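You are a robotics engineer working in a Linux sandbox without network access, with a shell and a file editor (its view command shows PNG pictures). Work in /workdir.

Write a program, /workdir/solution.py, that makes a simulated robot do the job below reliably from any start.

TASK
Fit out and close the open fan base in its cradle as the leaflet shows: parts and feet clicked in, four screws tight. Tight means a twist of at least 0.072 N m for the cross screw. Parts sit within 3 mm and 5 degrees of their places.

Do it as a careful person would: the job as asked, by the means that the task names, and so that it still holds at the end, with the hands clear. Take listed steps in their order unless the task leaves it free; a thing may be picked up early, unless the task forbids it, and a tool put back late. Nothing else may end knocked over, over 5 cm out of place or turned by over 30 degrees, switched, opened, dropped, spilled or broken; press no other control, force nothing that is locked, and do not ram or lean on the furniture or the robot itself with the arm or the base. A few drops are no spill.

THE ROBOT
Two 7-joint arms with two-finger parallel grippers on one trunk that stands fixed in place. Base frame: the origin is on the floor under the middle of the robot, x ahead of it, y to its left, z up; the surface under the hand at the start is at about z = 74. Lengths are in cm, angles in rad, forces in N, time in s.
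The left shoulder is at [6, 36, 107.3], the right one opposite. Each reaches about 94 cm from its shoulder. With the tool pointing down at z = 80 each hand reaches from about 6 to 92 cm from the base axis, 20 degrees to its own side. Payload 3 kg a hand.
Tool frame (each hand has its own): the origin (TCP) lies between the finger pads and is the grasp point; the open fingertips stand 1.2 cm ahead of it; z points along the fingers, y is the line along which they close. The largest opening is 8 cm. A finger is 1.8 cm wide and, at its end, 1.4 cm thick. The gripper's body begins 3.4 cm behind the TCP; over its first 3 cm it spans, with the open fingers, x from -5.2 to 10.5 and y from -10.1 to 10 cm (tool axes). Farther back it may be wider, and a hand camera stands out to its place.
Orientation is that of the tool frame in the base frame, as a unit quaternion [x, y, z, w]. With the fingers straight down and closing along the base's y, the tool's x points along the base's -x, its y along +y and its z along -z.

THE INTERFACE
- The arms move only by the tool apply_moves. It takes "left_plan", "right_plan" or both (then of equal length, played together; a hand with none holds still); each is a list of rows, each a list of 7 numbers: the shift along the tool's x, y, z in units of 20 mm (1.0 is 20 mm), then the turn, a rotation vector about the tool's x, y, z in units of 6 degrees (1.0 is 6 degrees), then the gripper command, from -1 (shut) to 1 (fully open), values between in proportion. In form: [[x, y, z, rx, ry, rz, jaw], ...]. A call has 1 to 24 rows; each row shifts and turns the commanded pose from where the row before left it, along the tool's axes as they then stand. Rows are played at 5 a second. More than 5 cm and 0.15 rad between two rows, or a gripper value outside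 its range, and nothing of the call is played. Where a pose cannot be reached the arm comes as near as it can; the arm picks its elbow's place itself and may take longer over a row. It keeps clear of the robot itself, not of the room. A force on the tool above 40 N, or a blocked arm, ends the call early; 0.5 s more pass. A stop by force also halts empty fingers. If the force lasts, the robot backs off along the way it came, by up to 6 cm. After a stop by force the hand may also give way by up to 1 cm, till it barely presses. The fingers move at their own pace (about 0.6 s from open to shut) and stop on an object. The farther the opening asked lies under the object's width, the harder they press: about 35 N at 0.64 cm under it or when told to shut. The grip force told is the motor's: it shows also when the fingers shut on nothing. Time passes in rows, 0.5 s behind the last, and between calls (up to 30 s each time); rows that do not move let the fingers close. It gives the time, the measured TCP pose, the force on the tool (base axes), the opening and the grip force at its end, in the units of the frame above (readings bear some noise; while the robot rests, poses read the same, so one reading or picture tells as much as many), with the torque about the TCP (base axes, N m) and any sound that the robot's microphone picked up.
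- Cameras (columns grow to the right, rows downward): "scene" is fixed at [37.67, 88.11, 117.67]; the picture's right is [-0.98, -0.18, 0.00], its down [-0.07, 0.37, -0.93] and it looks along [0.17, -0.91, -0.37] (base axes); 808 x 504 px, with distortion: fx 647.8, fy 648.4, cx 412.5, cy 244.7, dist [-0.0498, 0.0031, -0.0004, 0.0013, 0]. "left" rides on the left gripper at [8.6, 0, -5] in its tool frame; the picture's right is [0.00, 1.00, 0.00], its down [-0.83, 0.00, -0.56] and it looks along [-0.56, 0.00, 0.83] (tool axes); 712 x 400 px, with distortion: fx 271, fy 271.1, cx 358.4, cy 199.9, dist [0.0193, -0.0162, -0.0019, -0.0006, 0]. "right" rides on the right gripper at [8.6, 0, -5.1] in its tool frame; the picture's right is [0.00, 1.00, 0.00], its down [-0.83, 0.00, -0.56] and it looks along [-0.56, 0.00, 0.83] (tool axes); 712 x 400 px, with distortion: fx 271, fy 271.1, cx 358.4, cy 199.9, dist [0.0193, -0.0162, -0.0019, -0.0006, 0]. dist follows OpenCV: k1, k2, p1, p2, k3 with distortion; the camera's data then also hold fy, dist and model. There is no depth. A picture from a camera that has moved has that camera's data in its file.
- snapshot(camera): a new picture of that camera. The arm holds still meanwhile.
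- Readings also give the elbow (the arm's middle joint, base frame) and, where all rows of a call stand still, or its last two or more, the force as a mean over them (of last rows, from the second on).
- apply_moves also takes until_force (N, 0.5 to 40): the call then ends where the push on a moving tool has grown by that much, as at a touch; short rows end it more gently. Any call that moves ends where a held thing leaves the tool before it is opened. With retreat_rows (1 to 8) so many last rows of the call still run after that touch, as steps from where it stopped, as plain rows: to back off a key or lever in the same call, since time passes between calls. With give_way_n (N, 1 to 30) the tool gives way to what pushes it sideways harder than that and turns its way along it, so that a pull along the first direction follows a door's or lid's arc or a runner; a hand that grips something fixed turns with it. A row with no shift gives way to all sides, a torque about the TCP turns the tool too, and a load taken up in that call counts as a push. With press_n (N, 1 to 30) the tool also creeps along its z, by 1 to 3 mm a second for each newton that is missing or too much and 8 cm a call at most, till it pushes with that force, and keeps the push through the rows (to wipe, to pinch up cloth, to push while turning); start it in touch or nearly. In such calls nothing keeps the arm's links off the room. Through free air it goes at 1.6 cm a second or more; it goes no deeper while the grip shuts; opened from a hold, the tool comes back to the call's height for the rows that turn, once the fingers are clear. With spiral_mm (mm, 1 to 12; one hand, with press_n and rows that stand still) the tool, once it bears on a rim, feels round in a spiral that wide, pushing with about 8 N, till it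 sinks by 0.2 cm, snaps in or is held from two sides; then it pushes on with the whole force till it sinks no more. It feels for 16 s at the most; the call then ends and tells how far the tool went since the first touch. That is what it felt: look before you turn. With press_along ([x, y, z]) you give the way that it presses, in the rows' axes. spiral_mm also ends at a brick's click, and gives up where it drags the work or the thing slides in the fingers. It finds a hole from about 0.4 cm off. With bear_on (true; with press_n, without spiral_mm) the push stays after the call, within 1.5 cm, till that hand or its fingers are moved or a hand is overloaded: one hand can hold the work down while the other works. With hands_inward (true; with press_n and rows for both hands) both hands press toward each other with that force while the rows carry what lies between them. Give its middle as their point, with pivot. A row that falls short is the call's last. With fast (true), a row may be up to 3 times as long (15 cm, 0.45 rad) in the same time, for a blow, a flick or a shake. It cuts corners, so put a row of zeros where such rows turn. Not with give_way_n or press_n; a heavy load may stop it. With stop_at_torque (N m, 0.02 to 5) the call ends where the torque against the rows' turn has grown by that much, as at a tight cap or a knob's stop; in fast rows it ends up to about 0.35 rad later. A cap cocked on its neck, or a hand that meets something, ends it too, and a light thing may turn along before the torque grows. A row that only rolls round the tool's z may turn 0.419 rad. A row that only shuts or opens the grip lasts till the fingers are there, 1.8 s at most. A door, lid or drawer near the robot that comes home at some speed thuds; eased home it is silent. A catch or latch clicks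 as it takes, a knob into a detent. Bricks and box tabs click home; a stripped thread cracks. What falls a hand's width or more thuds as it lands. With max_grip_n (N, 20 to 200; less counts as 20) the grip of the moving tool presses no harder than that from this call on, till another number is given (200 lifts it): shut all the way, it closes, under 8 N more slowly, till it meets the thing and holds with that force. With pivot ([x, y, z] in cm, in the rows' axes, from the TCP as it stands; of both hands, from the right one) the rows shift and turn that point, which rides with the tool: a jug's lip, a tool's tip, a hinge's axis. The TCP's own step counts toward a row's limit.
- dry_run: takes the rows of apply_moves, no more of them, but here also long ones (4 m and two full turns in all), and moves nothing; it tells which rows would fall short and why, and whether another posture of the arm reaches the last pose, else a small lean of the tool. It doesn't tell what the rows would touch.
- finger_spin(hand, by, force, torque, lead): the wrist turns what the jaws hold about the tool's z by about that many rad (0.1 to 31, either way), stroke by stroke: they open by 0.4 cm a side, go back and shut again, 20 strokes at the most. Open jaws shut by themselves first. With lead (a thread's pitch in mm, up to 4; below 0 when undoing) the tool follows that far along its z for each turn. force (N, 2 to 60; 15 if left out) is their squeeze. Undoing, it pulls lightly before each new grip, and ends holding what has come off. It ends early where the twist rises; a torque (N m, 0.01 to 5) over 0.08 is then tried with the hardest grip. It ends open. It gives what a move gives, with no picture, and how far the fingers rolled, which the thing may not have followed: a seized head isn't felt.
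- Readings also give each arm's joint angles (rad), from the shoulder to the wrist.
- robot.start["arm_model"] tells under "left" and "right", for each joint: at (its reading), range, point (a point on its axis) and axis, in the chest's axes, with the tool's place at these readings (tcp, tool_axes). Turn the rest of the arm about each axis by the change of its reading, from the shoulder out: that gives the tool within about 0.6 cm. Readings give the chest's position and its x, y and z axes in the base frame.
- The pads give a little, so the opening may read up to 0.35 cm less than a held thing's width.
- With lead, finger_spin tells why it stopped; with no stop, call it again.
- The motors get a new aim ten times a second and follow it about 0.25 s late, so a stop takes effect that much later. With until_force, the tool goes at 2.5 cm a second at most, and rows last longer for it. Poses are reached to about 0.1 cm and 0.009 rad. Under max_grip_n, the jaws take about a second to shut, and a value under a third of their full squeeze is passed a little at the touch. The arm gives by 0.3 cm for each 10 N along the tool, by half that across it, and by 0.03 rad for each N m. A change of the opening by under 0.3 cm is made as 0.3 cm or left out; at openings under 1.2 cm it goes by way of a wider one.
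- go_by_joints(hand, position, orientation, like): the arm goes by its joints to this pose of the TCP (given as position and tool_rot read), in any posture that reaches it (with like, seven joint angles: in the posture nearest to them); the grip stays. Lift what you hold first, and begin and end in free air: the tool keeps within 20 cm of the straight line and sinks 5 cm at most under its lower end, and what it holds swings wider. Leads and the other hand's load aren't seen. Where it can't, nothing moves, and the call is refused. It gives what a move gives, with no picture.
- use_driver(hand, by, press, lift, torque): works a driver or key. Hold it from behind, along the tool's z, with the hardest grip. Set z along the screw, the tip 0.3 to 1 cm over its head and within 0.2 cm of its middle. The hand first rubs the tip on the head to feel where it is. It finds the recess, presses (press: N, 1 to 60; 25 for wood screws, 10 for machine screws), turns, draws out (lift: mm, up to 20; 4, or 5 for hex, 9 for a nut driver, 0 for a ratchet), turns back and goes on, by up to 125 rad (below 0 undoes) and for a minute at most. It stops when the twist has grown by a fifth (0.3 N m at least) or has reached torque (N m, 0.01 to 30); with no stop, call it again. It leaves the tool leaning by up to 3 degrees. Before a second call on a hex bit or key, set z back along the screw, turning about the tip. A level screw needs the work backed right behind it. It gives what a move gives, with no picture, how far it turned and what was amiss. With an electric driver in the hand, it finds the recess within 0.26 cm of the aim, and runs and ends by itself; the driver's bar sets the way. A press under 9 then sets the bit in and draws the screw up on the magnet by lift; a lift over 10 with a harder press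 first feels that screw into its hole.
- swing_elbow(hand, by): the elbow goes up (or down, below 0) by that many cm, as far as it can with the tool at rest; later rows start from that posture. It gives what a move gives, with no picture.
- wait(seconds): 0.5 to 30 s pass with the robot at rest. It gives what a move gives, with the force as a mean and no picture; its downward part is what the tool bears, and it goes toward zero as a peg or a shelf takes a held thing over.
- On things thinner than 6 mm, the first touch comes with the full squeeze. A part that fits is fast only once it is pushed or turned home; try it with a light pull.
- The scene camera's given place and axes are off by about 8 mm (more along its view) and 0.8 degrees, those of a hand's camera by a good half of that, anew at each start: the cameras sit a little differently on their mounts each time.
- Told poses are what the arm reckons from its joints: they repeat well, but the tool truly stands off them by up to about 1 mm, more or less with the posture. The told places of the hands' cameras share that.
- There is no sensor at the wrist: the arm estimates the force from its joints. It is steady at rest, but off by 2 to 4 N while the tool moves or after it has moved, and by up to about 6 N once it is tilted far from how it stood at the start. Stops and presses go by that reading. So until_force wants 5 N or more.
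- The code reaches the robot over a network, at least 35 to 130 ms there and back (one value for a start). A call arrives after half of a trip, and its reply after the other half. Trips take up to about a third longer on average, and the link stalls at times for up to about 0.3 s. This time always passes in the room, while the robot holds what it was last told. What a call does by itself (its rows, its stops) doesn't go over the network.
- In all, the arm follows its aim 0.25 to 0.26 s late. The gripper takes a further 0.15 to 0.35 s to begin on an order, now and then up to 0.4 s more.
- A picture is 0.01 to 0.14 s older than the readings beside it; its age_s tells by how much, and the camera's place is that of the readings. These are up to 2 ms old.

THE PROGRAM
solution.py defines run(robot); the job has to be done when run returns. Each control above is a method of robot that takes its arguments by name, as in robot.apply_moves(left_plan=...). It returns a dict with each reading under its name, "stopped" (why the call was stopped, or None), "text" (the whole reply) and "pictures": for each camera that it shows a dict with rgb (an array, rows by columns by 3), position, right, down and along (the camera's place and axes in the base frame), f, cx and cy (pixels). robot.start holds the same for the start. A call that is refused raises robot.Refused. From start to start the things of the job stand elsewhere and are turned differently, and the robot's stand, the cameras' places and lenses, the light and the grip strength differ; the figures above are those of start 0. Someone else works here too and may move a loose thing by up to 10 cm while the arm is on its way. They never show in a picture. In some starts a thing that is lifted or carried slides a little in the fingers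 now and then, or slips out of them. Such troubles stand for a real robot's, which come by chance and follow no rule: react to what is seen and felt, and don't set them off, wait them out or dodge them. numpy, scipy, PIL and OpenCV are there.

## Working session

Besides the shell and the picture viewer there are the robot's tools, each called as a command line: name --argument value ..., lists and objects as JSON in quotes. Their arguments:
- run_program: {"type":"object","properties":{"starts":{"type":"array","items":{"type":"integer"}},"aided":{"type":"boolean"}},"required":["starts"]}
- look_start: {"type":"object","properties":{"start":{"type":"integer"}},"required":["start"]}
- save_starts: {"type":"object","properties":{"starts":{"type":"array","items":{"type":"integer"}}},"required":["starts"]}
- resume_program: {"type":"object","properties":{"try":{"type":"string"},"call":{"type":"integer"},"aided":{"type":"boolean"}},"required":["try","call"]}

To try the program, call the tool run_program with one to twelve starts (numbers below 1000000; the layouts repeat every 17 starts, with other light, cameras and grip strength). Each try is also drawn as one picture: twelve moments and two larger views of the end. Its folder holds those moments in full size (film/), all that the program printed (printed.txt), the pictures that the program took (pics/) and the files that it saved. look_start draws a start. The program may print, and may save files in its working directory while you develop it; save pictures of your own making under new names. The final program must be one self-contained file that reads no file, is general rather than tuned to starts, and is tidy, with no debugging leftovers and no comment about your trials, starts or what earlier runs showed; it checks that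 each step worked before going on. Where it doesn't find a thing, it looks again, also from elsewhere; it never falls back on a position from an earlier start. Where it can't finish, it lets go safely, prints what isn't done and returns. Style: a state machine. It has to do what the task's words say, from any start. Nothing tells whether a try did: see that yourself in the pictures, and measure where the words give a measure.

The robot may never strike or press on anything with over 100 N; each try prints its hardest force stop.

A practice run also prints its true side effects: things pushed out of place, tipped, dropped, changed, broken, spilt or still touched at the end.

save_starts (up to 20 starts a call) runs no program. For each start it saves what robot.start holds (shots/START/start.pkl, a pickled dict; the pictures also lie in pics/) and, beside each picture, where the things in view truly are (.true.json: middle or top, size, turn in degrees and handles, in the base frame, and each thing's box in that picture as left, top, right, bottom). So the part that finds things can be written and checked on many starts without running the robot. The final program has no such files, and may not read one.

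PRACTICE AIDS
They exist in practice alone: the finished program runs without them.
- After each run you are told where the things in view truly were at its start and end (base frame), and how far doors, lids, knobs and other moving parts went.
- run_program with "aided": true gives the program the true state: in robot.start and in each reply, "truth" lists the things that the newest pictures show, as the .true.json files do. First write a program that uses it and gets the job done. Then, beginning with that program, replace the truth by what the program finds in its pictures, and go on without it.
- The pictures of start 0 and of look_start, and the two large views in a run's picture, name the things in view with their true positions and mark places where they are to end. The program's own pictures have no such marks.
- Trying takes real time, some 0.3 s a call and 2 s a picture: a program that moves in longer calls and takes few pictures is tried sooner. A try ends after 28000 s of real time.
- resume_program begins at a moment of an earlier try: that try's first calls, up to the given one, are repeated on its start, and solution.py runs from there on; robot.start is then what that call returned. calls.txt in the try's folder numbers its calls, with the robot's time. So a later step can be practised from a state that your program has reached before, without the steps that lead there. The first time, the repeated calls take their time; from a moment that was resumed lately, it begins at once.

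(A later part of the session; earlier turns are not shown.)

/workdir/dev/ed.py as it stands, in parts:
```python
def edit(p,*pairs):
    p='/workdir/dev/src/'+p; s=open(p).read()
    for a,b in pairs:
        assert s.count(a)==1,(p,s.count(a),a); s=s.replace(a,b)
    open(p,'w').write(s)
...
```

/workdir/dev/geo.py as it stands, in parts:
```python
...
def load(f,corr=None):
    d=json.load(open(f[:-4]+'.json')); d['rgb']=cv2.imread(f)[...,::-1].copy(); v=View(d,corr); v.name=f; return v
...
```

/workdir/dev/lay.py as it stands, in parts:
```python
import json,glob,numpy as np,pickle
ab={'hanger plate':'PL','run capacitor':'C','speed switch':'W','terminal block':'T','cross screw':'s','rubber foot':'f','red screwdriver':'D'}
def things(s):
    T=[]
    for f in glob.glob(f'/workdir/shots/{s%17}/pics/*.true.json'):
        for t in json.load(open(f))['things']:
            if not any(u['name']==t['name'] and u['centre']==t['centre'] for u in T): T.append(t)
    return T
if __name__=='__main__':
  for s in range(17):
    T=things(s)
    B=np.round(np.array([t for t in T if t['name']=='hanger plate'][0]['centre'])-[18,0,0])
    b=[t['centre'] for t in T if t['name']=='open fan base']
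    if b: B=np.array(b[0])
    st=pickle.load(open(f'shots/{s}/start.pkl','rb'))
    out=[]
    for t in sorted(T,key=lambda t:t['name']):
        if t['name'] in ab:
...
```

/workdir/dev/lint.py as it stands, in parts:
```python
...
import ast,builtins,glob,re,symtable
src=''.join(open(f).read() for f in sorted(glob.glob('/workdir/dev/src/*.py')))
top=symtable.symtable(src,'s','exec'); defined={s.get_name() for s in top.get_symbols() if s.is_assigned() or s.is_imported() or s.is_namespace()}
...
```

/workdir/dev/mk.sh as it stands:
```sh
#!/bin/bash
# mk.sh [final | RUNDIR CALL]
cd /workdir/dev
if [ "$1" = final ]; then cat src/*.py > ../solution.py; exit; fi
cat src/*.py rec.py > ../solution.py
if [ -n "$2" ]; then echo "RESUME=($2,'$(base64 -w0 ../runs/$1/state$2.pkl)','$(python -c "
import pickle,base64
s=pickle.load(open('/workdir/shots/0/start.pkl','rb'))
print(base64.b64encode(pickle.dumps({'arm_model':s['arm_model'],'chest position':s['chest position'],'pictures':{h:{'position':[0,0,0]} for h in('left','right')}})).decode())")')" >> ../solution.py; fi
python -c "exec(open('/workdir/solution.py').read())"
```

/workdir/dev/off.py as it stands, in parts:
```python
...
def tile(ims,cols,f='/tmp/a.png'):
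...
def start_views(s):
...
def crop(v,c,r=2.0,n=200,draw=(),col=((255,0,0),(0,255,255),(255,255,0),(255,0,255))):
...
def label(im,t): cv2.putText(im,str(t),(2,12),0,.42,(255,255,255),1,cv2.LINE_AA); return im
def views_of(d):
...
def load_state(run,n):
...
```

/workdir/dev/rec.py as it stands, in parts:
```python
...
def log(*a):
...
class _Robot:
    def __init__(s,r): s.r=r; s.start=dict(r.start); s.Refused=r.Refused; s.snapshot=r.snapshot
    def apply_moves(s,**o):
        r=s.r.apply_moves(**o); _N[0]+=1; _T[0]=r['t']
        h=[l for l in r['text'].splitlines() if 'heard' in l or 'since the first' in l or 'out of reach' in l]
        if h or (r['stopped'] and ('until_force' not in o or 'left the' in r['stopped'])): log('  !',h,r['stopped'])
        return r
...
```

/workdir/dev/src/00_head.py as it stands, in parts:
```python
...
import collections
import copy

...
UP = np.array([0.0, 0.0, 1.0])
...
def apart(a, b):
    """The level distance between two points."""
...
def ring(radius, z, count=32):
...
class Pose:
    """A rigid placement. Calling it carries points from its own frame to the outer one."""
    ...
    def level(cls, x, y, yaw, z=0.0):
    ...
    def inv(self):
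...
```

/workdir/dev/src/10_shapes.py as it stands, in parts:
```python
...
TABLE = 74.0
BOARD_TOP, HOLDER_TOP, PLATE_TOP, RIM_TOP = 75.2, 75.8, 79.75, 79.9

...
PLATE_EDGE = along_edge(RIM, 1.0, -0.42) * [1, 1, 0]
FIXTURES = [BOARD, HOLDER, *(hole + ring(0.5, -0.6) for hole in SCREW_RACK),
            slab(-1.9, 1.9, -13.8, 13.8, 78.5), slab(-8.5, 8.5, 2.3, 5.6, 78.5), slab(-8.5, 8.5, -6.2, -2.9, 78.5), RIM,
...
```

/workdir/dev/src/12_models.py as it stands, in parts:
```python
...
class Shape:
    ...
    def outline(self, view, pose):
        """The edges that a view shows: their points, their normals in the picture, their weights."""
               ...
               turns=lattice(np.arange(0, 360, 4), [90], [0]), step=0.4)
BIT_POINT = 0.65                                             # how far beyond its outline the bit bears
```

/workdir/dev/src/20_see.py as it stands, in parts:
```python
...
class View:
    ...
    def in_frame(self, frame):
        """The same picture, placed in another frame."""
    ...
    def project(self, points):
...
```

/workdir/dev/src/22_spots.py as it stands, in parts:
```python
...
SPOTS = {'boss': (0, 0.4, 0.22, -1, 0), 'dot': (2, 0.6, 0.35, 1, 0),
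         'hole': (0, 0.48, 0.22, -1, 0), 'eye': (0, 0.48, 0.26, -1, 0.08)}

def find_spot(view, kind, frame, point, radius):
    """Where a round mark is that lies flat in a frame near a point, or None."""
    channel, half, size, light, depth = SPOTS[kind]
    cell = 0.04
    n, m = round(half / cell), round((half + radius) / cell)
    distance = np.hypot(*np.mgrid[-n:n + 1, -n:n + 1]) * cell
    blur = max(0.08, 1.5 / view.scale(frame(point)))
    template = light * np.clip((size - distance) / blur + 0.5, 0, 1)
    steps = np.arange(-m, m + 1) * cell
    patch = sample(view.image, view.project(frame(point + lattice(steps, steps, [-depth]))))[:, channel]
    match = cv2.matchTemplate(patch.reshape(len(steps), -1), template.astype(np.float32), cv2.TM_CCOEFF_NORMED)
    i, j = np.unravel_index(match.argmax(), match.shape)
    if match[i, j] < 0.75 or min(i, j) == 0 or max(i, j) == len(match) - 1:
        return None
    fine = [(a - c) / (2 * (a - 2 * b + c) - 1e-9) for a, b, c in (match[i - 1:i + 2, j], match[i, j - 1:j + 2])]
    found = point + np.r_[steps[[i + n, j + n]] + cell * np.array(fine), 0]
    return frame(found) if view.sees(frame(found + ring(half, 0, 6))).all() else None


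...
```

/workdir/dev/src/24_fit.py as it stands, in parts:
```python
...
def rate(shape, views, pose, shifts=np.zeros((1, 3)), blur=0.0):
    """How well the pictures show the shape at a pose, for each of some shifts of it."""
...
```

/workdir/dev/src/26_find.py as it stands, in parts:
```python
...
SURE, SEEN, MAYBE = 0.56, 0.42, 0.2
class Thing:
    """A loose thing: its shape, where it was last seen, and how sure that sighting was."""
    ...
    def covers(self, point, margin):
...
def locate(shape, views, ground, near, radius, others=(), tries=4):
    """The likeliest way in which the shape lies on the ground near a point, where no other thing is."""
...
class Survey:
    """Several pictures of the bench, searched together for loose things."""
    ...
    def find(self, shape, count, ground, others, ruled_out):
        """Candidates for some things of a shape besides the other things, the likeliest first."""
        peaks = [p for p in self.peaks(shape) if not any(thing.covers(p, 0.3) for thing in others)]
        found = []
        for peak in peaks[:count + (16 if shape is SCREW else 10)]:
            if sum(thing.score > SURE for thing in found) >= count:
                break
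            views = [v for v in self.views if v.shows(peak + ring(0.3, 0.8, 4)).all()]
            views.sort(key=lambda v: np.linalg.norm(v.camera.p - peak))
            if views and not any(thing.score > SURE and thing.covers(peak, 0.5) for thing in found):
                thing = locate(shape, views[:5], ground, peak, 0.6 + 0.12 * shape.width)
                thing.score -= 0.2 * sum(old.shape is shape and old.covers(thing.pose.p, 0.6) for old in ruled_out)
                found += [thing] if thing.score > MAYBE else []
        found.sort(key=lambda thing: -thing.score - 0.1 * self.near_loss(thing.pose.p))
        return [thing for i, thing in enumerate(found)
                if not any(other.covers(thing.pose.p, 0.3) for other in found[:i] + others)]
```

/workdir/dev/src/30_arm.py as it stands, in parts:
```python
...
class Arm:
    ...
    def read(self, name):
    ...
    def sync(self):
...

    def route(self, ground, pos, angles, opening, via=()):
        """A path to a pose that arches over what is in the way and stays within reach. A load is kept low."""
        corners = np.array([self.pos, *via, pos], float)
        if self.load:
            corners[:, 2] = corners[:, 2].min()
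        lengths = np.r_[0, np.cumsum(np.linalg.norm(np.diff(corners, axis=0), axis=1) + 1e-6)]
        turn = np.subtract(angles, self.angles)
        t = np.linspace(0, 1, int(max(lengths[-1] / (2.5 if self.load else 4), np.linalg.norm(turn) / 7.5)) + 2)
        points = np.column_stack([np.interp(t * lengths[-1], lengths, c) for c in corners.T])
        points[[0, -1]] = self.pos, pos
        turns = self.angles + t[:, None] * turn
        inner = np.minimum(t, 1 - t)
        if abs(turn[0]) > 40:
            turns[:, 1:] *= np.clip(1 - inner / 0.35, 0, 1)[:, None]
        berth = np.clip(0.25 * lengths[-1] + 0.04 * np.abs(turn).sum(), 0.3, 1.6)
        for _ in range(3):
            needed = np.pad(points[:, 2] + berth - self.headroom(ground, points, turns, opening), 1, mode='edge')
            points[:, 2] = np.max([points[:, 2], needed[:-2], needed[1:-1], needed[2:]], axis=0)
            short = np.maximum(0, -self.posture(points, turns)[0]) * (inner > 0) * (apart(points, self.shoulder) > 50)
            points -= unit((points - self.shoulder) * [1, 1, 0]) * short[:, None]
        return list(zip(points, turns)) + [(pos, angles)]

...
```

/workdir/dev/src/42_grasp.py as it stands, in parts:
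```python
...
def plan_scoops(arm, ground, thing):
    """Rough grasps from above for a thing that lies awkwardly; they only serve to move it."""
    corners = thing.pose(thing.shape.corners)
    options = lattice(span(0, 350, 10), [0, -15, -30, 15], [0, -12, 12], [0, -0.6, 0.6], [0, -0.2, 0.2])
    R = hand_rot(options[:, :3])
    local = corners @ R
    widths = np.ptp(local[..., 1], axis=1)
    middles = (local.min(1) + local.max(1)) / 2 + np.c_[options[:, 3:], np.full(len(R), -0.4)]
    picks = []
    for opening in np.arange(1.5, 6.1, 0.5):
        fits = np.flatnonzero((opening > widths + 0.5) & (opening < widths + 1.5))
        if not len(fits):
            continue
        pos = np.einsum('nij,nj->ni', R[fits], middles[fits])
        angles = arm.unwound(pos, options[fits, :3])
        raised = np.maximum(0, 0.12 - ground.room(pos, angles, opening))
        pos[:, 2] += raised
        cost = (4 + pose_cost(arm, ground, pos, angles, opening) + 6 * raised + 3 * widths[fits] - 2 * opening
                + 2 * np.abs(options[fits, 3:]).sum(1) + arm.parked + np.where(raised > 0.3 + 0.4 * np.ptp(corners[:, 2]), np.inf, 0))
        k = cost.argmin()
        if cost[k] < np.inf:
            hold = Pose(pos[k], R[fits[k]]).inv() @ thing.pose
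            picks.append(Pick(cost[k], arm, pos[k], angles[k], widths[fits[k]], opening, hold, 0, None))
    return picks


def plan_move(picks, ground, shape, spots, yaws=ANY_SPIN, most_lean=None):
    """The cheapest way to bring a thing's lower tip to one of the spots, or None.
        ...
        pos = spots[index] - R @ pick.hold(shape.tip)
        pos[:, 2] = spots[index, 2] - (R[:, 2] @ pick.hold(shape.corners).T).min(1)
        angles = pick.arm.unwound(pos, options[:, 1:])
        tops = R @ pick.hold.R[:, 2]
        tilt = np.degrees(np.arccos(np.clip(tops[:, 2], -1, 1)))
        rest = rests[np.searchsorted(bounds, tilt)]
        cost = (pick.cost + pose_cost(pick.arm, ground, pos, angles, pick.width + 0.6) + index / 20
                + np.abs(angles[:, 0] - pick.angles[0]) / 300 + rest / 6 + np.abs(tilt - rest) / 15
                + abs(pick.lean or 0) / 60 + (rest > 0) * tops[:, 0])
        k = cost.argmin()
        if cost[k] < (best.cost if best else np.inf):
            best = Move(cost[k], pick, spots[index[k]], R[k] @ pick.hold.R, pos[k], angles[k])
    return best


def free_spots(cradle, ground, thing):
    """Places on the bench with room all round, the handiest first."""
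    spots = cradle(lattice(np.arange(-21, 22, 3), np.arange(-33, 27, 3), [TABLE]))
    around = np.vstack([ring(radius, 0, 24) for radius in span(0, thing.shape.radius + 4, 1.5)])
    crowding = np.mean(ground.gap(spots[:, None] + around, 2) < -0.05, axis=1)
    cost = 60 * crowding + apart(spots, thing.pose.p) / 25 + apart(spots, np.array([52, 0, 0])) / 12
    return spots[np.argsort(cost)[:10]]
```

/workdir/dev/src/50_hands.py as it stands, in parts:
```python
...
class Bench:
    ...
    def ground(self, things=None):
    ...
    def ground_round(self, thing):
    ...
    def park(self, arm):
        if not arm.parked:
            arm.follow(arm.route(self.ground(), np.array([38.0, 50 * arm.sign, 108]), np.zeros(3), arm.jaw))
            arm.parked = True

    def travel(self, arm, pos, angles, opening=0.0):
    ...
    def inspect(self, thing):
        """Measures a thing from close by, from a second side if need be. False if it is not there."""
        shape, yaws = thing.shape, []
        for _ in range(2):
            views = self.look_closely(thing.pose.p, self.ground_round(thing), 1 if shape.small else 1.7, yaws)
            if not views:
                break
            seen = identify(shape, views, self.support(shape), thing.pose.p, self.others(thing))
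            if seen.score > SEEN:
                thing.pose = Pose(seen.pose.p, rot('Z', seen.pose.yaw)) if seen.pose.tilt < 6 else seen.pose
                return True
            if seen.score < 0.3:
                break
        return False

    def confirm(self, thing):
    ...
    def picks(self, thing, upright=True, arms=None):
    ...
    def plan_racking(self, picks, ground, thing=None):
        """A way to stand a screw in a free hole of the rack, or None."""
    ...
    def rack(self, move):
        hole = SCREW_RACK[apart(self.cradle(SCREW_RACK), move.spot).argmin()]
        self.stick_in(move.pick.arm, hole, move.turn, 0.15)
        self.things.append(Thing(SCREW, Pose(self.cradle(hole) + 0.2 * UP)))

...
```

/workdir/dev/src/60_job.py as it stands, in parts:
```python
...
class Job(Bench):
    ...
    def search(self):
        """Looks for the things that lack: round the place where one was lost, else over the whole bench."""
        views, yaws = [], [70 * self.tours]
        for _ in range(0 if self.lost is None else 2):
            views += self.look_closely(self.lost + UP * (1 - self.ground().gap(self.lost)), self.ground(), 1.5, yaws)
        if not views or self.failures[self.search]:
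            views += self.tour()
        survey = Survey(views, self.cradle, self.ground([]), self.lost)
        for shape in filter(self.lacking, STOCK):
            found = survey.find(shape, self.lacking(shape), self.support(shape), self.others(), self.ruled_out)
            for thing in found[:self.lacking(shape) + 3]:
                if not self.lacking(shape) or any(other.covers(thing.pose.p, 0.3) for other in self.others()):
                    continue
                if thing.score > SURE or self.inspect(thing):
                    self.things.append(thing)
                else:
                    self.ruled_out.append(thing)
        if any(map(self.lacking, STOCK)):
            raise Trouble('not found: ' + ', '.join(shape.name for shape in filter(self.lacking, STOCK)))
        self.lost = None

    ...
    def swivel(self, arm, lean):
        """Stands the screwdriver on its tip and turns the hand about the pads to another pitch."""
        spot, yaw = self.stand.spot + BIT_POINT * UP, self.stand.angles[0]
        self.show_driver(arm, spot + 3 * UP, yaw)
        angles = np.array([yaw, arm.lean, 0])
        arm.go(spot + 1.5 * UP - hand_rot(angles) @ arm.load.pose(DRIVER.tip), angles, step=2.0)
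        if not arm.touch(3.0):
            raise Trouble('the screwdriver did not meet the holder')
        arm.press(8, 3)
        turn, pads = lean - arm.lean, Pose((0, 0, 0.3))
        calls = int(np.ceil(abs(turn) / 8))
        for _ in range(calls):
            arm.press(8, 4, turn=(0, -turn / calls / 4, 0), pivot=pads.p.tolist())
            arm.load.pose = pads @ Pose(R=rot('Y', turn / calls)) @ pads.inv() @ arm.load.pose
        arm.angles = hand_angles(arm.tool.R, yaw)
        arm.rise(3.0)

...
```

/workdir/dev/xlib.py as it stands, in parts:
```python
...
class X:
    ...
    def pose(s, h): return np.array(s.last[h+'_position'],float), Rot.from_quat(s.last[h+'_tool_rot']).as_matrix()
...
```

```bash
cd /workdir/dev; python - <<'EOF'
import sys; sys.path.insert(0,'/workdir/dev'); from ed import *
edit('10_shapes.py',("75.2, 75.8, 79.75","75.2, 75.92, 79.75"),("ring(0.5, -0.6)","ring(0.5, -0.7)"))
edit('22_spots.py',("'hole': (0, 0.48, 0.22, -1, 0)","'hole': (0, 0.48, 0.22, -1, 0.12)"),("match[i, j] < 0.75","match[i, j] < (0.62 if kind == 'eye' else 0.75)"))
edit('50_hands.py',("Pose(self.cradle(hole) + 0.2 * UP)","Pose(self.cradle(hole) + 0.1 * UP)"),("            arm.parked = True\n","            arm.raise_elbow()\n            arm.parked = True\n"))
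edit('60_job.py',("self.stand.spot + BIT_POINT","self.stand.spot + BIT_POINT"),
("        survey = Survey(views, self.cradle,","        views = [view.in_frame(view.arm.cradle @ self.cradle.inv()) for view in views]\n        survey = Survey(views, self.cradle,"),
("if thing.score > SURE or self.inspect(thing):","if (thing.score > SURE and self.lost is None) or self.inspect(thing):"))
edit('12_models.py',("BIT_POINT = 0.65","BIT_POINT = 0.55"))
edit('30_arm.py',("    def route(self,","""    def raise_elbow(self):
        with contextlib.suppress(self.robot.Refused):
            self.reply = self.robot.swing_elbow(hand=self.side, by=30)
            self.sync()

    def route(self,"""))
edit('00_head.py',("import copy","import contextlib\nimport copy"))
s=open('/workdir/dev/rec.py').read()
s=s.replace("    def apply_moves(s,**o):","""    def swing_elbow(s,**o):
        try: r=s.r.swing_elbow(**o)
        except Exception as e: log('  elbow refused',e); raise
        _N[0]+=1; log('  elbow',r[o['hand']+'_elbow']); return r
    def apply_moves(s,**o):""")
open('/workdir/dev/rec.py','w').write(s)
EOF
grep -h -E "locate|inspect" ../runs/026_start1[34]/log.txt | awk '/locate/{s=s" "$NF} /inspect/{print $4,($5=="block"?$6:$5),s; s=""}' | sort | awk '{k=$1" "$2; $1=$2=""; a[k]=a[k]" |"$0} END{for(k in a) print k,a[k]}' | sed 's/  */ /g'
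```

```text
terminal False | 0.18 0.18 | 0.21 0.21
switch True | 0.76 | 0.76
screw False | 0.09 0.18 | 0.19 0.15 | 0.20 0.24 | 0.21 0.23 | 0.21 0.26 | 0.22 0.25 | 0.23 0.21 | 0.23 0.30 0.21 0.31 | 0.24 0.26 | 0.25 0.25 | 0.25 0.27 | 0.25 0.30 | 0.26 0.26 | 0.28 0.28 | 0.30 0.29 0.21 0.22 | 0.30 0.30 0.29 0.30 | 0.33 0.33 0.25 0.25 | 0.41 0.41 0.29 0.30
capacitor True | 0.86 | 0.88
screw True | 0.48 | 0.52 | 0.53 | 0.57 | 0.59 | 0.59 | 0.59 | 0.61 | 0.61 | 0.63 | 0.64 | 0.64 | 0.66
foot True | 0.79
plate True | 0.86
capacitor False | 0.24 0.21
terminal True | 0.76 | 0.78
```

```bash
cd /workdir/dev; grep -B4 -E "inspect screw False" ../runs/026_start13/log.txt | grep -A4 -E "0\.(41|33)$" | cut -c1-120 | head -14
```

```text
735 t1124   locate [731, 733, 735] 0.33
735 t1124   locate [731, 733, 735] 0.33
741 t1133   locate [737, 739, 741] 0.25
741 t1133   locate [737, 739, 741] 0.25
741 t1133  inspect screw False [ 52.02 -11.48  75.99] r[  0.5  -0.2 179.8] tilt 180
--
--
1037 t1682   locate [1033, 1035, 1037] 0.41
1037 t1682   locate [1033, 1035, 1037] 0.41
1044 t1696   locate [1040, 1042, 1044] 0.29
1044 t1696   locate [1040, 1042, 1044] 0.30
1044 t1696  inspect screw False [ 81.01 -20.58  74.4 ] r[123.7  -0.   79.8] tilt 80
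```

```bash
cd /workdir/dev; cat > t21.py <<'EOF'
from off import *
A,V=views_of('026_start13'); ns=sorted(V)
J=load_state('026_start13',670); G=J.ground([])
W=[V[n] for n in ns if 1033<=n<=1044]
for v in W: v.ground=G
t=locate(SCREW,W[:3],G,np.array([81,-20.58,74.4]),.8,tries=8); print(t.score,t.pose.p,t.pose.tilt,rate(SCREW,W[3:],t.pose))
tile([label(crop(v,t.pose.p,1.6,180,[v.project(SCREW.outline(v,t.pose)[0])[::3]]),'%.2f'%rate(SCREW,[v],t.pose)[0]) for v in W],6)
EOF
python t21.py
```

```text
0.37496693320800195 [ 80.69 -20.58  74.36] 81.73924898089561 [0.14]
```

View /tmp/a.png

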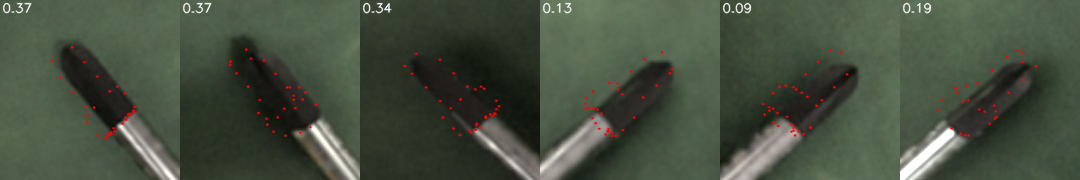

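```bash
cd /workdir/dev; python - <<'EOF'
import sys; sys.path.insert(0,'/workdir/dev'); from ed import *
edit('50_hands.py',("shape, yaws = thing.shape, []","shape, yaws, first = thing.shape, [], None"),
("            if seen.score > SEEN:\n                thing.pose = Pose(","            if seen.score > SEEN or (first and seen.score > 0.32 and np.linalg.norm(first.pose.p - seen.pose.p) < 0.4):\n                thing.pose = Pose("),
("            if seen.score < 0.3:\n                break\n","            if seen.score < 0.3:\n                break\n            first = seen\n"))
edit('26_find.py',("if not any(other.covers(thing.pose.p, 0.3) for other in found[:i] + others)]","if not any(other.covers(thing.pose.p, 0.3 if other.shape.small else 0.8) for other in found[:i] + others)]"))
EOF
cat > t22.py <<'EOF'
from off import *
s=int(sys.argv[1]); A,_=start_views(s); b=[t for t in things(s) if 'open fan' in t['name']][0]['centre']
J=Job(types.SimpleNamespace(start=pickle.load(open(f'/workdir/shots/{s}/start.pkl','rb')))); J.cradle=J.base=Pose.level(b[0],b[1],0); J.fitted=[Thing(PLATE,Pose(PLATE_TOP*UP))]
print(s,b)
for x,y in (38,-10),(44,-20),(44,0),(44,20),(58,b[1]+22),(76,-5),(76,15):
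    o=[]
    for yaw in range(0,360,30):
        t=Thing(SCREW,Pose((x,y,74.37),rot('ZY',yaw,80))); J.things=[t]
        m=J.plan_racking(J.picks(t),J.ground_round(t),t); o.append('%s%-3d/%2.0f'%(m.pick.arm.side[0],m.pick.lean,m.cost) if m else '   -   ')
    print((x,round(y)),' '.join(o))
EOF
time (python t22.py 0 > /tmp/o0 & python t22.py 3 > /tmp/o1; wait; cat /tmp/o0 /tmp/o1); python lay.py 2>/dev/null | grep -o "base[^|]*" | head -20
```

```text
0 [59.0, 11.0, 77.5]
(38, -10) r30 /16 r30 /16 r30 /16 r30 /16 r30 /16 r30 /16 l30 /17 l30 /17 l30 /17 l30 /17 r30 /16 r30 /16
(44, -20) r30 /16 r30 /16 r30 /16 r30 /16 r30 /16 r30 /16 l-66/16 l30 /17 l33 /19 r30 /17 r33 /18 r-66/16
(44, 0)    -       -       -       -       -    r30 /16 r33 /18 l30 /17 l30 /17 l30 /17    -       -   
(44, 20)    -       -       -    l30 /19 r30 /17 r30 /16 r-66/16 l30 /17 l30 /19    -       -       -   
(58, 33)    -    l-66/18    -       -       -       -       -       -       -       -       -       -   
(76, -5)    -       -       -    l-66/17 r30 /17 l-66/18 l-66/16 r-66/16 r-66/16 r-66/16 r-66/16    -   
(76, 15)    -       -    l-66/16    -       -       -       -       -       -       -       -       -   
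3 [59.0, 1.0, 77.5]
(38, -10) l30 /16 l30 /16 r30 /16 r30 /16 r30 /16 r30 /16 l-66/17 l30 /17 l30 /17 l30 /16 l30 /16 l-66/16
(44, -20) l-66/16 l-66/16 r30 /16 r30 /16 r30 /16 r30 /16 l-66/16 l30 /17 l30 /17 r30 /17 r30 /16 l-66/16
(44, 0)    -       -       -       -    r30 /18 r30 /16 r33 /18 l30 /17 l30 /17    -       -       -   
(44, 20) l-66/16 l-66/16 l-66/17 l-66/17    -    r30 /16 r30 /16 l30 /17 l30 /17 r-63/18 l30 /18 l30 /18
(58, 23)    -    l-66/18    -       -       -    r-63/20    -       -       -       -       -       -   
(76, -5)    -       -       -       -       -       -       -    l-66/19    -    r-63/20 r-66/19    -   
(76, 15)    -       -    l-66/16 l-66/16 l-66/16 l-66/16    -    l33 /20    -       -       -       -   
real	0m54.659s
user	1m47.241s
sys	0m0.096s
```

```bash
cd /workdir/dev; python - <<'EOF'
import sys; sys.path.insert(0,'/workdir/dev'); from ed import *
edit('42_grasp.py',("(rest > 0) * tops[:, 0])","3 * (rest > 0) * tops[:, 0])"),("apart(spots, thing.pose.p) / 25 + apart(spots, np.array([52, 0, 0])) / 12","apart(spots, thing.pose.p) / 25 + np.abs(spots[:, 1]) / 25 + np.maximum(spots[:, 0] - 43, 0) / 5"))
EOF
cat > t23.py <<'EOF'
from off import *
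s=int(sys.argv[1]); A,_=start_views(s); b=[t for t in things(s) if 'open fan' in t['name']][0]['centre']
J=Job(types.SimpleNamespace(start=pickle.load(open(f'/workdir/shots/{s}/start.pkl','rb')))); J.cradle=J.base=Pose.level(b[0],b[1],0); J.fitted=[Thing(PLATE,Pose(PLATE_TOP*UP))]
print(s,b)
for sh,tilt in (SCREW,80),(FOOT,95):
  r=.45 if sh is SCREW else 1.0
  for x,y in (-8.7-r,-9),(-8.7-r,4),(8.7+r,0),(8.7+r,4),(0,14+r),(0,-15.7),(5,-15.7),(-7.5,-9),(7.5,0),(6,11),(4,8),(22,15):
    o=[]
    for yaw in range(0,360,90):
        p=J.cradle([x,y,0]); p[2]=-J.ground([]).gap(p)+(.37 if sh is SCREW else .83)
        t=Thing(sh,Pose(p,rot('ZY',yaw+10,tilt))); J.things=[t]; G=J.ground_round(t)
        P=J.picks(t,False); Q=[k for a in J.arms for k in plan_scoops(a,G,t)]
        m=plan_move(P+Q,G,sh,free_spots(J.cradle,G,t)); o.append('%4s t%-3d@%d'%(m.pick.lean,Pose(R=m.turn).tilt,m.spot[0]) if m else '   -%d,%d     '%(len(P),len(Q)))
    print(sh.name[:4],'%5.1f %5.1f'%(x,y),' '.join(o))
EOF
time (python t23.py 0 > /tmp/o0 & python t23.py 4 > /tmp/o1; wait; cat /tmp/o0 /tmp/o1)
```

```text
0 [59.0, 11.0, 77.5]
scre  -9.1  -9.0    -0,0         -0,0       -75 t70 @44    -0,0     
scre  -9.1   4.0    -0,0         -0,0       -72 t73 @41    -0,0     
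scre   9.1   0.0  -75 t70 @44    -0,0         -0,0         -0,0     
scre   9.1   4.0  -75 t70 @41    -0,0         -0,0         -0,0     
scre   0.0  14.4    -0,0       -75 t70 @41    -0,0         -0,0     
scre   0.0 -15.7    -0,0        87 t80 @41    -0,0       -75 t76 @41
scre   5.0 -15.7    -0,0        87 t80 @41    -0,0       -75 t76 @41
scre  -7.5  -9.0 None t80 @41 None t80 @41   24 t0  @41 None t80 @41
scre   7.5   0.0    -0,0         -0,0         -0,0         -0,0     
scre   6.0  11.0  -57 t6  @41 None t80 @41  -87 t82 @41    -0,0     
scre   4.0   8.0   30 t6  @41  -81 t76 @41  -57 t6  @41   81 t79 @41
scre  22.0  15.0   78 t76 @41 None t80 @41  -57 t6  @41 None t80 @41
foot  -9.7  -9.0  102 t95 @41 None t95 @41  -90 t39 @41 None t95 @41
foot  -9.7   4.0  102 t95 @38 None t95 @41  -87 t42 @41 None t95 @41
foot   9.7   0.0  -90 t39 @41 None t95 @41  102 t95 @41 None t95 @41
foot   9.7   4.0  -90 t39 @41 None t95 @41  102 t95 @41 None t95 @41
foot   0.0  15.0 None t95 @41  -90 t39 @41 None t95 @41  102 t95 @41
foot   0.0 -15.7 None t95 @41   99 t92 @41 None t95 @41  -90 t39 @41
foot   5.0 -15.7 None t95 @41   99 t92 @41 None t95 @41  -90 t39 @41
foot  -7.5  -9.0 None t95 @41 None t95 @41  -75 t42 @41 None t95 @44
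foot   7.5   0.0    -0,0         -0,0         -0,0         -0,0     
foot   6.0  11.0  -87 t42 @41 None t95 @41 None t95 @41 None t95 @41
foot   4.0   8.0  -93 t42 @41  -90 t39 @41  -90 t39 @41  -87 t42 @41
foot  22.0  15.0   96 t94 @41 None t95 @41  -93 t42 @41 None t95 @41Traceback (most recent call last):
  File "/workdir/dev/t23.py", line 2, in <module>
    s=int(sys.argv[1]); A,_=start_views(s); b=[t for t in things(s) if 'open fan' in t['name']][0]['centre']
                                              ~~~~~~~~~~~~~~~~~~~~~~~~~~~~~~~~~~~~~~~~~~~~~~~~~^^^
IndexError: list index out of range

real	2m56.332s
user	4m0.615s
sys	0m2.558s
```

```bash
cd /workdir/dev; python - <<'EOF'
import sys; sys.path.insert(0,'/workdir/dev'); from ed import *
edit('42_grasp.py',("[0, -0.6, 0.6], [0, -0.2, 0.2])","[0, -0.7, 0.7], [0, -0.2, 0.2])"))
EOF
./mk.sh; python lint.py
```

```text
1763 lines; long: [1041, 1060, 1119, 1578]
```

run_program --starts '[0,1,2,3,4,6,7,8]'

```text
start 0: the simulator could not run this start; take another

start 1: the program ran to its end; ended at 1484 s after 823 calls; force stops 0; side effects: none; picture: runs/028_start1/film.png
truly, at the start (base frame, cm): hanger plate middle [76.7, -7.1, 74.6], turned -91.0 degrees; run capacitor middle [67.0, 9.9, 74.9], turned -90.0 degrees; speed switch middle [49.8, 14.7, 75.0], turned -2.0 degrees; terminal block middle [44.1, 6.5, 74.9], turned -25.0 degrees; cross screw middle [49.3, -1.3, 74.8], turned 40.0 degrees; cross screw middle [73.3, -26.0, 74.8], turned 65.0 degrees; cross screw middle [81.1, -5.2, 74.9], turned 117.0 degrees; cross screw middle [77.9, -0.8, 74.9], turned -123.0 degrees; rubber foot middle [71.2, -14.5, 75.0], turned -143.0 degrees; rubber foot middle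 [49.1, -18.1, 74.9], turned 90.0 degrees; rubber foot middle [43.9, -27.0, 75.0], turned -114.0 degrees; solder tube middle [61.0, 32.4, 87.2], turned -90.0 degrees; fuse tube middle [61.0, 39.2, 86.2], turned -90.0 degrees; round capacitor middle [61.0, 46.0, 86.9], turned -90.0 degrees; red screwdriver middle [62.1, -39.3, 75.5], turned 13.0 degrees; oil bottle middle [61.0, 52.8, 89.0], turned -90.0 degrees
truly, at the end (base frame, cm): hanger plate middle [59.0, -8.9, 80.3], turned -92.0 degrees; run capacitor middle [59.2, -3.6, 77.9], turned -92.0 degrees; speed switch middle [58.9, -9.3, 78.1], turned -93.0 degrees; terminal block middle [58.7, -14.9, 78.0], turned -92.0 degrees; cross screw middle [60.6, -18.4, 79.4], turned -36.0 degrees; cross screw middle [61.9, 1.1, 79.4], turned 36.0 degrees; cross screw middle [56.6, -18.2, 79.4], turned 66.0 degrees; cross screw middle [56.9, 1.3, 79.4], turned 139.0 degrees; rubber foot middle [37.2, 3.0, 75.2], turned 65.0 degrees; rubber foot middle [49.1, -18.1, 74.9], turned 90.0 degrees; rubber foot middle [43.9, -27.0, 75.0], turned -114.0 degrees; felt ring middle [52.5, -51.5, 74.7], turned -90.0 degrees; studded end shield middle [55.0, -62.0, 78.1], turned -84.0 degrees; sleeve bush middle [58.5, -51.5, 74.7], turned -90.0 degrees; red screwdriver middle [62.1, -39.0, 75.5], turned 13.0 degrees; shaft spacer middle [64.5, -51.5, 74.6], turned -90.0 degrees
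fit_part: the capacitor slipped from the fingers
tighten: the screwdriver did not meet the holder
tighten: the screwdriver did not meet the holder
tighten: the screwdriver did not meet the holder
tighten: the screwdriver did not meet the holder
tighten: the screwdriver did not meet the holder
tighten: the screwdriver did not meet the holder
tighten: the screwdriver did not meet the holder
tighten: the screwdriver did not meet the holder
tighten: the screwdriver did not meet the holder
return_driver: the screwdriver did not meet the holder
return_driver: the screwdriver did not meet the holder
return_driver: the screwdriver did not meet the holder
return_driver: the screwdriver did not meet the holder
return_driver: the screwdriver did not meet the holder
Not done: a screw is down, not tight; a screw is down, not tight; a foot is not in; a foot is not in; a foot is not in
END 8 ['tight', 'tight', 'down', 'down'] t 1482

start 2: the program ran to its end; ended at 895 s after 465 calls; force stops 0; side effects: none; picture: runs/028_start2/film.png
truly, at the start (base frame, cm): hanger plate middle [81.3, -12.5, 74.6], turned -92.0 degrees; run capacitor middle [64.3, 16.6, 74.9], turned -148.0 degrees; speed switch middle [73.8, 12.9, 75.0], turned 49.0 degrees; terminal block middle [60.6, 10.4, 74.9], turned 172.0 degrees; cross screw middle [76.4, -32.9, 74.8], turned -115.0 degrees; cross screw middle [72.3, 2.4, 76.0], turned -77.0 degrees; cross screw middle [50.5, -33.6, 74.8], turned -147.0 degrees; cross screw middle [83.0, -17.4, 74.9], turned 166.0 degrees; rubber foot middle [51.1, -28.9, 75.0], turned -49.0 degrees; rubber foot middle [51.6, -4.5, 75.0], turned -175.0 degrees; rubber foot middle [83.7, -28.3, 75.0], turned -76.0 degrees; open fan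 base middle [64.0, -9.0, 77.5], turned -90.0 degrees; felt ring middle [57.5, -51.5, 74.7], turned -90.0 degrees; solder tube middle [66.0, 32.4, 87.2], turned -90.0 degrees; sleeve bush middle [63.5, -51.5, 74.7], turned -90.0 degrees; studded end shield middle [60.0, -62.0, 78.1], turned -84.0 degrees
truly, at the end (base frame, cm): hanger plate middle [64.0, -9.1, 80.3], turned -92.0 degrees; run capacitor middle [64.1, -3.8, 77.9], turned -92.0 degrees; speed switch middle [63.9, -9.5, 78.1], turned 88.0 degrees; terminal block middle [63.8, -15.1, 78.0], turned 88.0 degrees; cross screw middle [76.4, -32.9, 74.8], turned -115.0 degrees; cross screw middle [65.7, -18.5, 79.4], turned 138.0 degrees; cross screw middle [61.7, 1.1, 79.4], turned 156.0 degrees; rubber foot middle [51.1, -28.9, 75.0], turned -49.0 degrees; rubber foot middle [51.6, -4.5, 75.0], turned -175.0 degrees; rubber foot middle [75.9, -30.6, 74.9], turned -74.0 degrees; checked towel middle [46.1, 59.5, 83.6], its own corners [[32.0, 41.7, 83.6], [60.0, 41.8, 83.6], [59.3, 77.2, 83.6], [32.4, 77.4, 83.6]], 99% lying open; oil bottle middle [66.0, 52.8, 89.0], turned -90.0 degrees; round capacitor middle [66.0, 46.0, 86.9], turned -90.0 degrees; copper wire reel middle [66.0, 59.1, 86.0], turned -90.0 degrees; fuse tube middle [66.0, 39.2, 86.2], turned -90.0 degrees; felt ring middle [57.5, -51.5, 74.7], turned -90.0 degrees
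set_screw: the fingers met something on their way to the screw
set_screw: the fingers met something on their way to the screw
set_screw: the fingers met something on their way to the screw
set_screw: the fingers met something on their way to the screw
set_screw: the fingers met something on their way to the screw
set_screw: the fingers met something on their way to the screw
Not done: a screw is down, not tight; a screw is down, not tight; a screw is out, not tight; a screw is out, not tight; a foot is not in; a foot is not in; a foot is not in
END 6 ['down', 'down', 'out', 'out'] t 894

start 3: the program ran to its end; ended at 1268 s after 704 calls; force stops 6, the hardest at 48 N; side effects: none; picture: runs/028_start3/film.png
truly, at the start (base frame, cm): hanger plate middle [77.2, 1.0, 74.6], turned -88.0 degrees; run capacitor middle [49.4, 23.2, 74.9], turned -66.0 degrees; speed switch middle [43.5, 14.4, 75.0], turned -166.0 degrees; terminal block middle [60.3, 19.2, 74.9], turned 118.0 degrees; cross screw middle [73.2, 3.4, 74.9], turned -87.0 degrees; cross screw middle [72.6, -11.8, 74.8], turned -178.0 degrees; cross screw middle [45.4, -2.3, 74.8], turned 74.0 degrees; cross screw middle [75.3, 11.4, 74.9], turned -91.0 degrees; rubber foot middle [59.6, -14.8, 74.9], turned 0.0 degrees; rubber foot middle [69.1, -14.4, 74.9], turned 93.0 degrees; rubber foot middle [48.5, -13.6, 75.0], turned -135.0 degrees; solder tube middle [61.0, 42.4, 87.2], turned -90.0 degrees; open fan base middle [59.0, 1.0, 77.5], turned -90.0 degrees; red screwdriver middle [66.6, -28.9, 75.5], turned 31.0 degrees; sleeve bush middle [58.5, -41.5, 74.7], turned -90.0 degrees; felt ring middle [52.5, -41.5, 74.7], turned -90.0 degrees
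truly, at the end (base frame, cm): hanger plate middle [58.9, 1.1, 80.3], turned -92.0 degrees; cross screw middle [56.9, 11.3, 79.4], turned -126.0 degrees; cross screw middle [61.9, 11.1, 79.4], turned 148.0 degrees; cross screw middle [60.6, -8.4, 79.4], turned 2.0 degrees; cross screw middle [56.6, -8.2, 79.4], turned -128.0 degrees; rubber foot middle [59.6, -14.8, 74.9], turned 0.0 degrees; rubber foot middle [69.1, -14.4, 74.9], turned 93.0 degrees; rubber foot middle [48.5, -13.6, 75.0], turned -135.0 degrees; fuse tube middle [61.0, 49.2, 86.2], turned -90.0 degrees; solder tube middle [61.0, 42.4, 87.2], turned -90.0 degrees; studded end shield middle [55.0, -52.0, 78.1], turned -84.0 degrees; felt ring middle [52.5, -41.5, 74.7], turned -90.0 degrees; red screwdriver middle [54.1, -35.8, 75.5], turned 35.0 degrees; sleeve bush middle [58.5, -41.5, 74.7], turned -90.0 degrees; shaft spacer middle [64.5, -41.5, 74.6], turned -90.0 degrees; wound stator middle [67.5, -52.0, 75.9], turned -95.0 degrees
return_driver: the right arm stopped: stopped in row 12 (right hand): the force on the tool passed its limit at 48 N (the readings are from after the stop); the commanded pose is now the measured one
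return_driver: the right arm stopped: stopped in row 3 (right hand): the force on the tool passed its limit at 40 N (the readings are from after the stop); the commanded pose is now the measured one
return_driver: the right arm stopped: stopped in row 4 (right hand): the force on the tool passed its limit at 40 N (the readings are from after the stop); the commanded pose is now the measured one
return_driver: the right arm stopped: stopped in row 3 (right hand): the force on the tool passed its limit at 40 N (the readings are from after the stop); the commanded pose is now the measured one
return_driver: the right arm stopped: stopped in row 3 (right hand): the force on the tool passed its limit at 40 N (the readings are from after the stop); the commanded pose is now the measured one
return_driver: the right arm stopped: stopped in row 3 (right hand): the force on the tool passed its limit at 40 N (the readings are from after the stop); the commanded pose is now the measured one
Not done: a foot is not in; a foot is not in; a foot is not in
END 8 ['tight', 'tight', 'tight', 'tight'] t 1267

start 4: the simulator could not run this start; take another

start 6: the program ran to its end; ended at 1388 s after 754 calls; force stops 0; side effects: none; picture: runs/028_start6/film.png
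truly, at the start (base frame, cm): hanger plate middle [77.2, -6.4, 74.6], turned -89.0 degrees; run capacitor middle [50.7, 8.7, 74.9], turned -28.0 degrees; speed switch middle [61.7, 9.9, 75.0], turned 40.0 degrees; terminal block middle [73.0, 13.5, 74.9], turned 4.0 degrees; cross screw middle [50.8, -24.5, 74.8], turned 108.0 degrees; cross screw middle [47.1, -18.1, 74.8], turned -104.0 degrees; cross screw middle [69.8, -15.8, 74.8], turned -147.0 degrees; cross screw middle [45.5, -13.8, 74.8], turned -144.0 degrees; rubber foot middle [47.6, -3.6, 75.0], turned 5.0 degrees; rubber foot middle [44.7, -0.2, 75.0], turned -109.0 degrees; rubber foot middle [77.0, -15.4, 75.1], turned 60.0 degrees; solder tube middle [61.0, 32.4, 87.2], turned -90.0 degrees; red screwdriver middle [74.5, -36.6, 75.5], turned 6.0 degrees; sleeve bush middle [58.5, -51.5, 74.7], turned -90.0 degrees; felt ring middle [52.5, -51.5, 74.7], turned -90.0 degrees; fuse tube middle [61.0, 39.2, 86.2], turned -90.0 degrees
truly, at the end (base frame, cm): hanger plate middle [58.9, -8.8, 80.3], turned -91.0 degrees; cross screw middle [61.7, 1.2, 79.4], turned 58.0 degrees; cross screw middle [56.7, 1.3, 79.4], turned -161.0 degrees; cross screw middle [56.7, -18.2, 79.4], turned 164.0 degrees; cross screw middle [60.7, -18.3, 79.4], turned 168.0 degrees; rubber foot middle [62.3, -14.4, 80.3], turned 28.0 degrees; rubber foot middle [55.1, -14.3, 80.3], turned -123.0 degrees; rubber foot middle [59.1, -0.5, 80.3], turned 79.0 degrees; checked towel middle [41.1, 59.5, 83.6], its own corners [[27.0, 41.7, 83.6], [55.0, 41.8, 83.6], [54.3, 77.2, 83.6], [27.4, 77.4, 83.6]], 99% lying open; oil bottle middle [61.0, 52.8, 89.0], turned -90.0 degrees; round capacitor middle [61.0, 46.0, 86.9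], turned -90.0 degrees; copper wire reel middle [61.0, 59.1, 86.0], turned -90.0 degrees; fuse tube middle [61.0, 39.2, 86.2], turned -90.0 degrees; solder tube middle [61.0, 32.4, 87.2], turned -90.0 degrees; felt ring middle [52.5, -51.5, 74.7], turned -90.0 degrees; tape roll middle [61.0, 65.9, 84.4], turned -90.0 degrees
fit_part: the terminal block slipped from the fingers
Done: parts, plate and feet are in and the screws are tight.
END 11 ['tight', 'tight', 'tight', 'tight'] t 1387

start 7: the program ran to its end; ended at 2799 s after 1443 calls; force stops 1, the hardest at 46 N; side effects: none; picture: runs/028_start7/film.png
truly, at the start (base frame, cm): hanger plate middle [77.2, 1.0, 74.6], turned -88.0 degrees; run capacitor middle [75.5, 26.7, 74.9], turned 119.0 degrees; speed switch middle [43.4, 2.4, 75.0], turned -6.0 degrees; terminal block middle [63.8, 24.7, 74.9], turned 146.0 degrees; cross screw middle [43.0, 10.3, 74.8], turned -16.0 degrees; cross screw middle [71.5, 1.4, 74.9], turned -121.0 degrees; cross screw middle [65.8, -14.6, 74.8], turned -70.0 degrees; cross screw middle [73.8, 4.6, 74.9], turned -105.0 degrees; rubber foot middle [43.4, -11.2, 75.0], turned -78.0 degrees; rubber foot middle [77.3, -19.5, 75.0], turned -82.0 degrees; rubber foot middle [72.7, -6.9, 75.1], turned -107.0 degrees; solder tube middle [61.0, 42.4, 87.2], turned -90.0 degrees; felt ring middle [52.5, -41.5, 74.7], turned -90.0 degrees; sleeve bush middle [58.5, -41.5, 74.7], turned -90.0 degrees; shaft spacer middle [64.5, -41.5, 74.6], turned -90.0 degrees; red screwdriver middle [71.7, -29.1, 75.5], turned 1.0 degrees
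truly, at the end (base frame, cm): hanger plate middle [59.1, 0.9, 80.3], turned -91.0 degrees; cross screw middle [60.8, -8.5, 79.4], turned -125.0 degrees; cross screw middle [56.8, -8.4, 79.4], turned -57.0 degrees; cross screw middle [61.8, 10.9, 79.4], turned -91.0 degrees; cross screw middle [56.8, 11.1, 79.4], turned -137.0 degrees; rubber foot middle [43.4, -11.2, 75.0], turned -78.0 degrees; rubber foot middle [77.3, -19.5, 75.0], turned -82.0 degrees; rubber foot middle [41.1, 1.2, 75.0], turned -108.0 degrees; checked towel middle [41.1, 69.5, 83.6], its own corners [[27.0, 51.7, 83.6], [55.0, 51.8, 83.6], [54.3, 87.2, 83.6], [27.4, 87.4, 83.6]], 99% lying open; fuse tube middle [61.0, 49.2, 86.2], turned -90.0 degrees; solder tube middle [61.0, 42.4, 87.2], turned -90.0 degrees; round capacitor middle [61.0, 56.0, 86.9], turned -90.0 degrees; oil bottle middle [61.0, 62.8, 89.0], turned -90.0 degrees; studded end shield middle [55.0, -52.0, 78.1], turned -84.0 degrees; felt ring middle [52.5, -41.5, 74.7], turned -90.0 degrees; sleeve bush middle [58.5, -41.5, 74.7], turned -90.0 degrees
run_down: the right wrist stopped
run_down: a screw has left its hole
set_screw: the screw slipped from the fingers
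search: not found: screw
search: not found: screw
search: not found: screw
search: not found: screw
set_screw: the screw is not where it was
search: not found: screw
set_screw: the screw is not where it was
set_screw: no hand can take the screw
set_screw: the screw is not where it was
search: not found: screw
search: not found: screw
search: not found: screw
search: not found: screw
search: not found: screw
search: not found: screw
Not done: a screw is down, not tight; a screw is down, not tight; a screw is out, not tight; a screw is down, not tight; a foot is not in; a foot is not in; a foot is not in
END 7 ['down', 'down', 'out', 'down'] t 2797

start 8: the program ran to its end; ended at 1272 s after 651 calls; force stops 0; side effects: none; picture: runs/028_start8/film.png
truly, at the start (base frame, cm): hanger plate middle [81.6, -3.9, 74.6], turned -88.0 degrees; run capacitor middle [45.5, 19.8, 74.9], turned 77.0 degrees; speed switch middle [42.8, 5.2, 75.0], turned 90.0 degrees; terminal block middle [81.1, 22.2, 74.9], turned 2.0 degrees; cross screw middle [53.2, -9.5, 74.8], turned -134.0 degrees; cross screw middle [84.3, -4.0, 74.9], turned 137.0 degrees; cross screw middle [52.1, -22.8, 74.8], turned -166.0 degrees; cross screw middle [84.1, -18.9, 74.8], turned 144.0 degrees; rubber foot middle [49.7, -1.2, 75.0], turned 170.0 degrees; rubber foot middle [48.9, -9.1, 75.0], turned 144.0 degrees; rubber foot middle [74.5, -18.5, 75.0], turned 135.0 degrees; open fan base middle [64.0, -4.0, 77.5], turned -90.0 degrees; solder tube middle [66.0, 37.4, 87.2], turned -90.0 degrees; fuse tube middle [66.0, 44.2, 86.2], turned -90.0 degrees; felt ring middle [57.5, -46.5, 74.7], turned -90.0 degrees; red screwdriver middle [70.1, -33.0, 75.5], turned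 31.0 degrees
truly, at the end (base frame, cm): hanger plate middle [64.0, -4.1, 80.3], turned -92.0 degrees; run capacitor middle [64.1, 1.2, 77.9], turned -92.0 degrees; speed switch middle [63.9, -4.5, 78.1], turned 88.0 degrees; terminal block middle [63.7, -10.1, 78.0], turned -92.0 degrees; cross screw middle [61.6, -13.4, 79.4], turned -100.0 degrees; cross screw middle [61.8, 6.1, 79.4], turned 30.0 degrees; cross screw middle [65.6, -13.6, 79.4], turned 103.0 degrees; cross screw middle [66.8, 5.9, 79.4], turned 148.0 degrees; rubber foot middle [49.7, -1.2, 75.0], turned 170.0 degrees; rubber foot middle [48.9, -9.1, 75.0], turned 144.0 degrees; rubber foot middle [74.5, -18.5, 75.0], turned 135.0 degrees; checked towel middle [46.1, 64.5, 83.6], its own corners [[32.0, 46.7, 83.6], [60.0, 46.8, 83.6], [59.3, 82.2, 83.6], [32.4, 82.4, 83.6]], 99% lying open; round capacitor middle [66.0, 51.0, 86.9], turned -90.0 degrees; oil bottle middle [66.0, 57.8, 89.0], turned -90.0 degrees; fuse tube middle [66.0, 44.2, 86.2], turned -90.0 degrees; solder tube middle [66.0, 37.4, 87.2], turned -90.0 degrees
tighten: the screwdriver did not meet the holder
tighten: the screwdriver did not meet the holder
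tighten: the screwdriver did not meet the holder
tighten: the screwdriver did not meet the holder
tighten: the screwdriver did not meet the holder
tighten: the screwdriver did not meet the holder
return_driver: the screwdriver did not meet the holder
return_driver: the screwdriver did not meet the holder
return_driver: the screwdriver did not meet the holder
return_driver: the screwdriver did not meet the holder
return_driver: the screwdriver did not meet the holder
return_driver: the screwdriver did not meet the holder
Not done: a screw is down, not tight; a screw is down, not tight; a screw is down, not tight; a screw is down, not tight; a foot is not in; a foot is not in; a foot is not in
END 8 ['down', 'down', 'down', 'down'] t 1271
```

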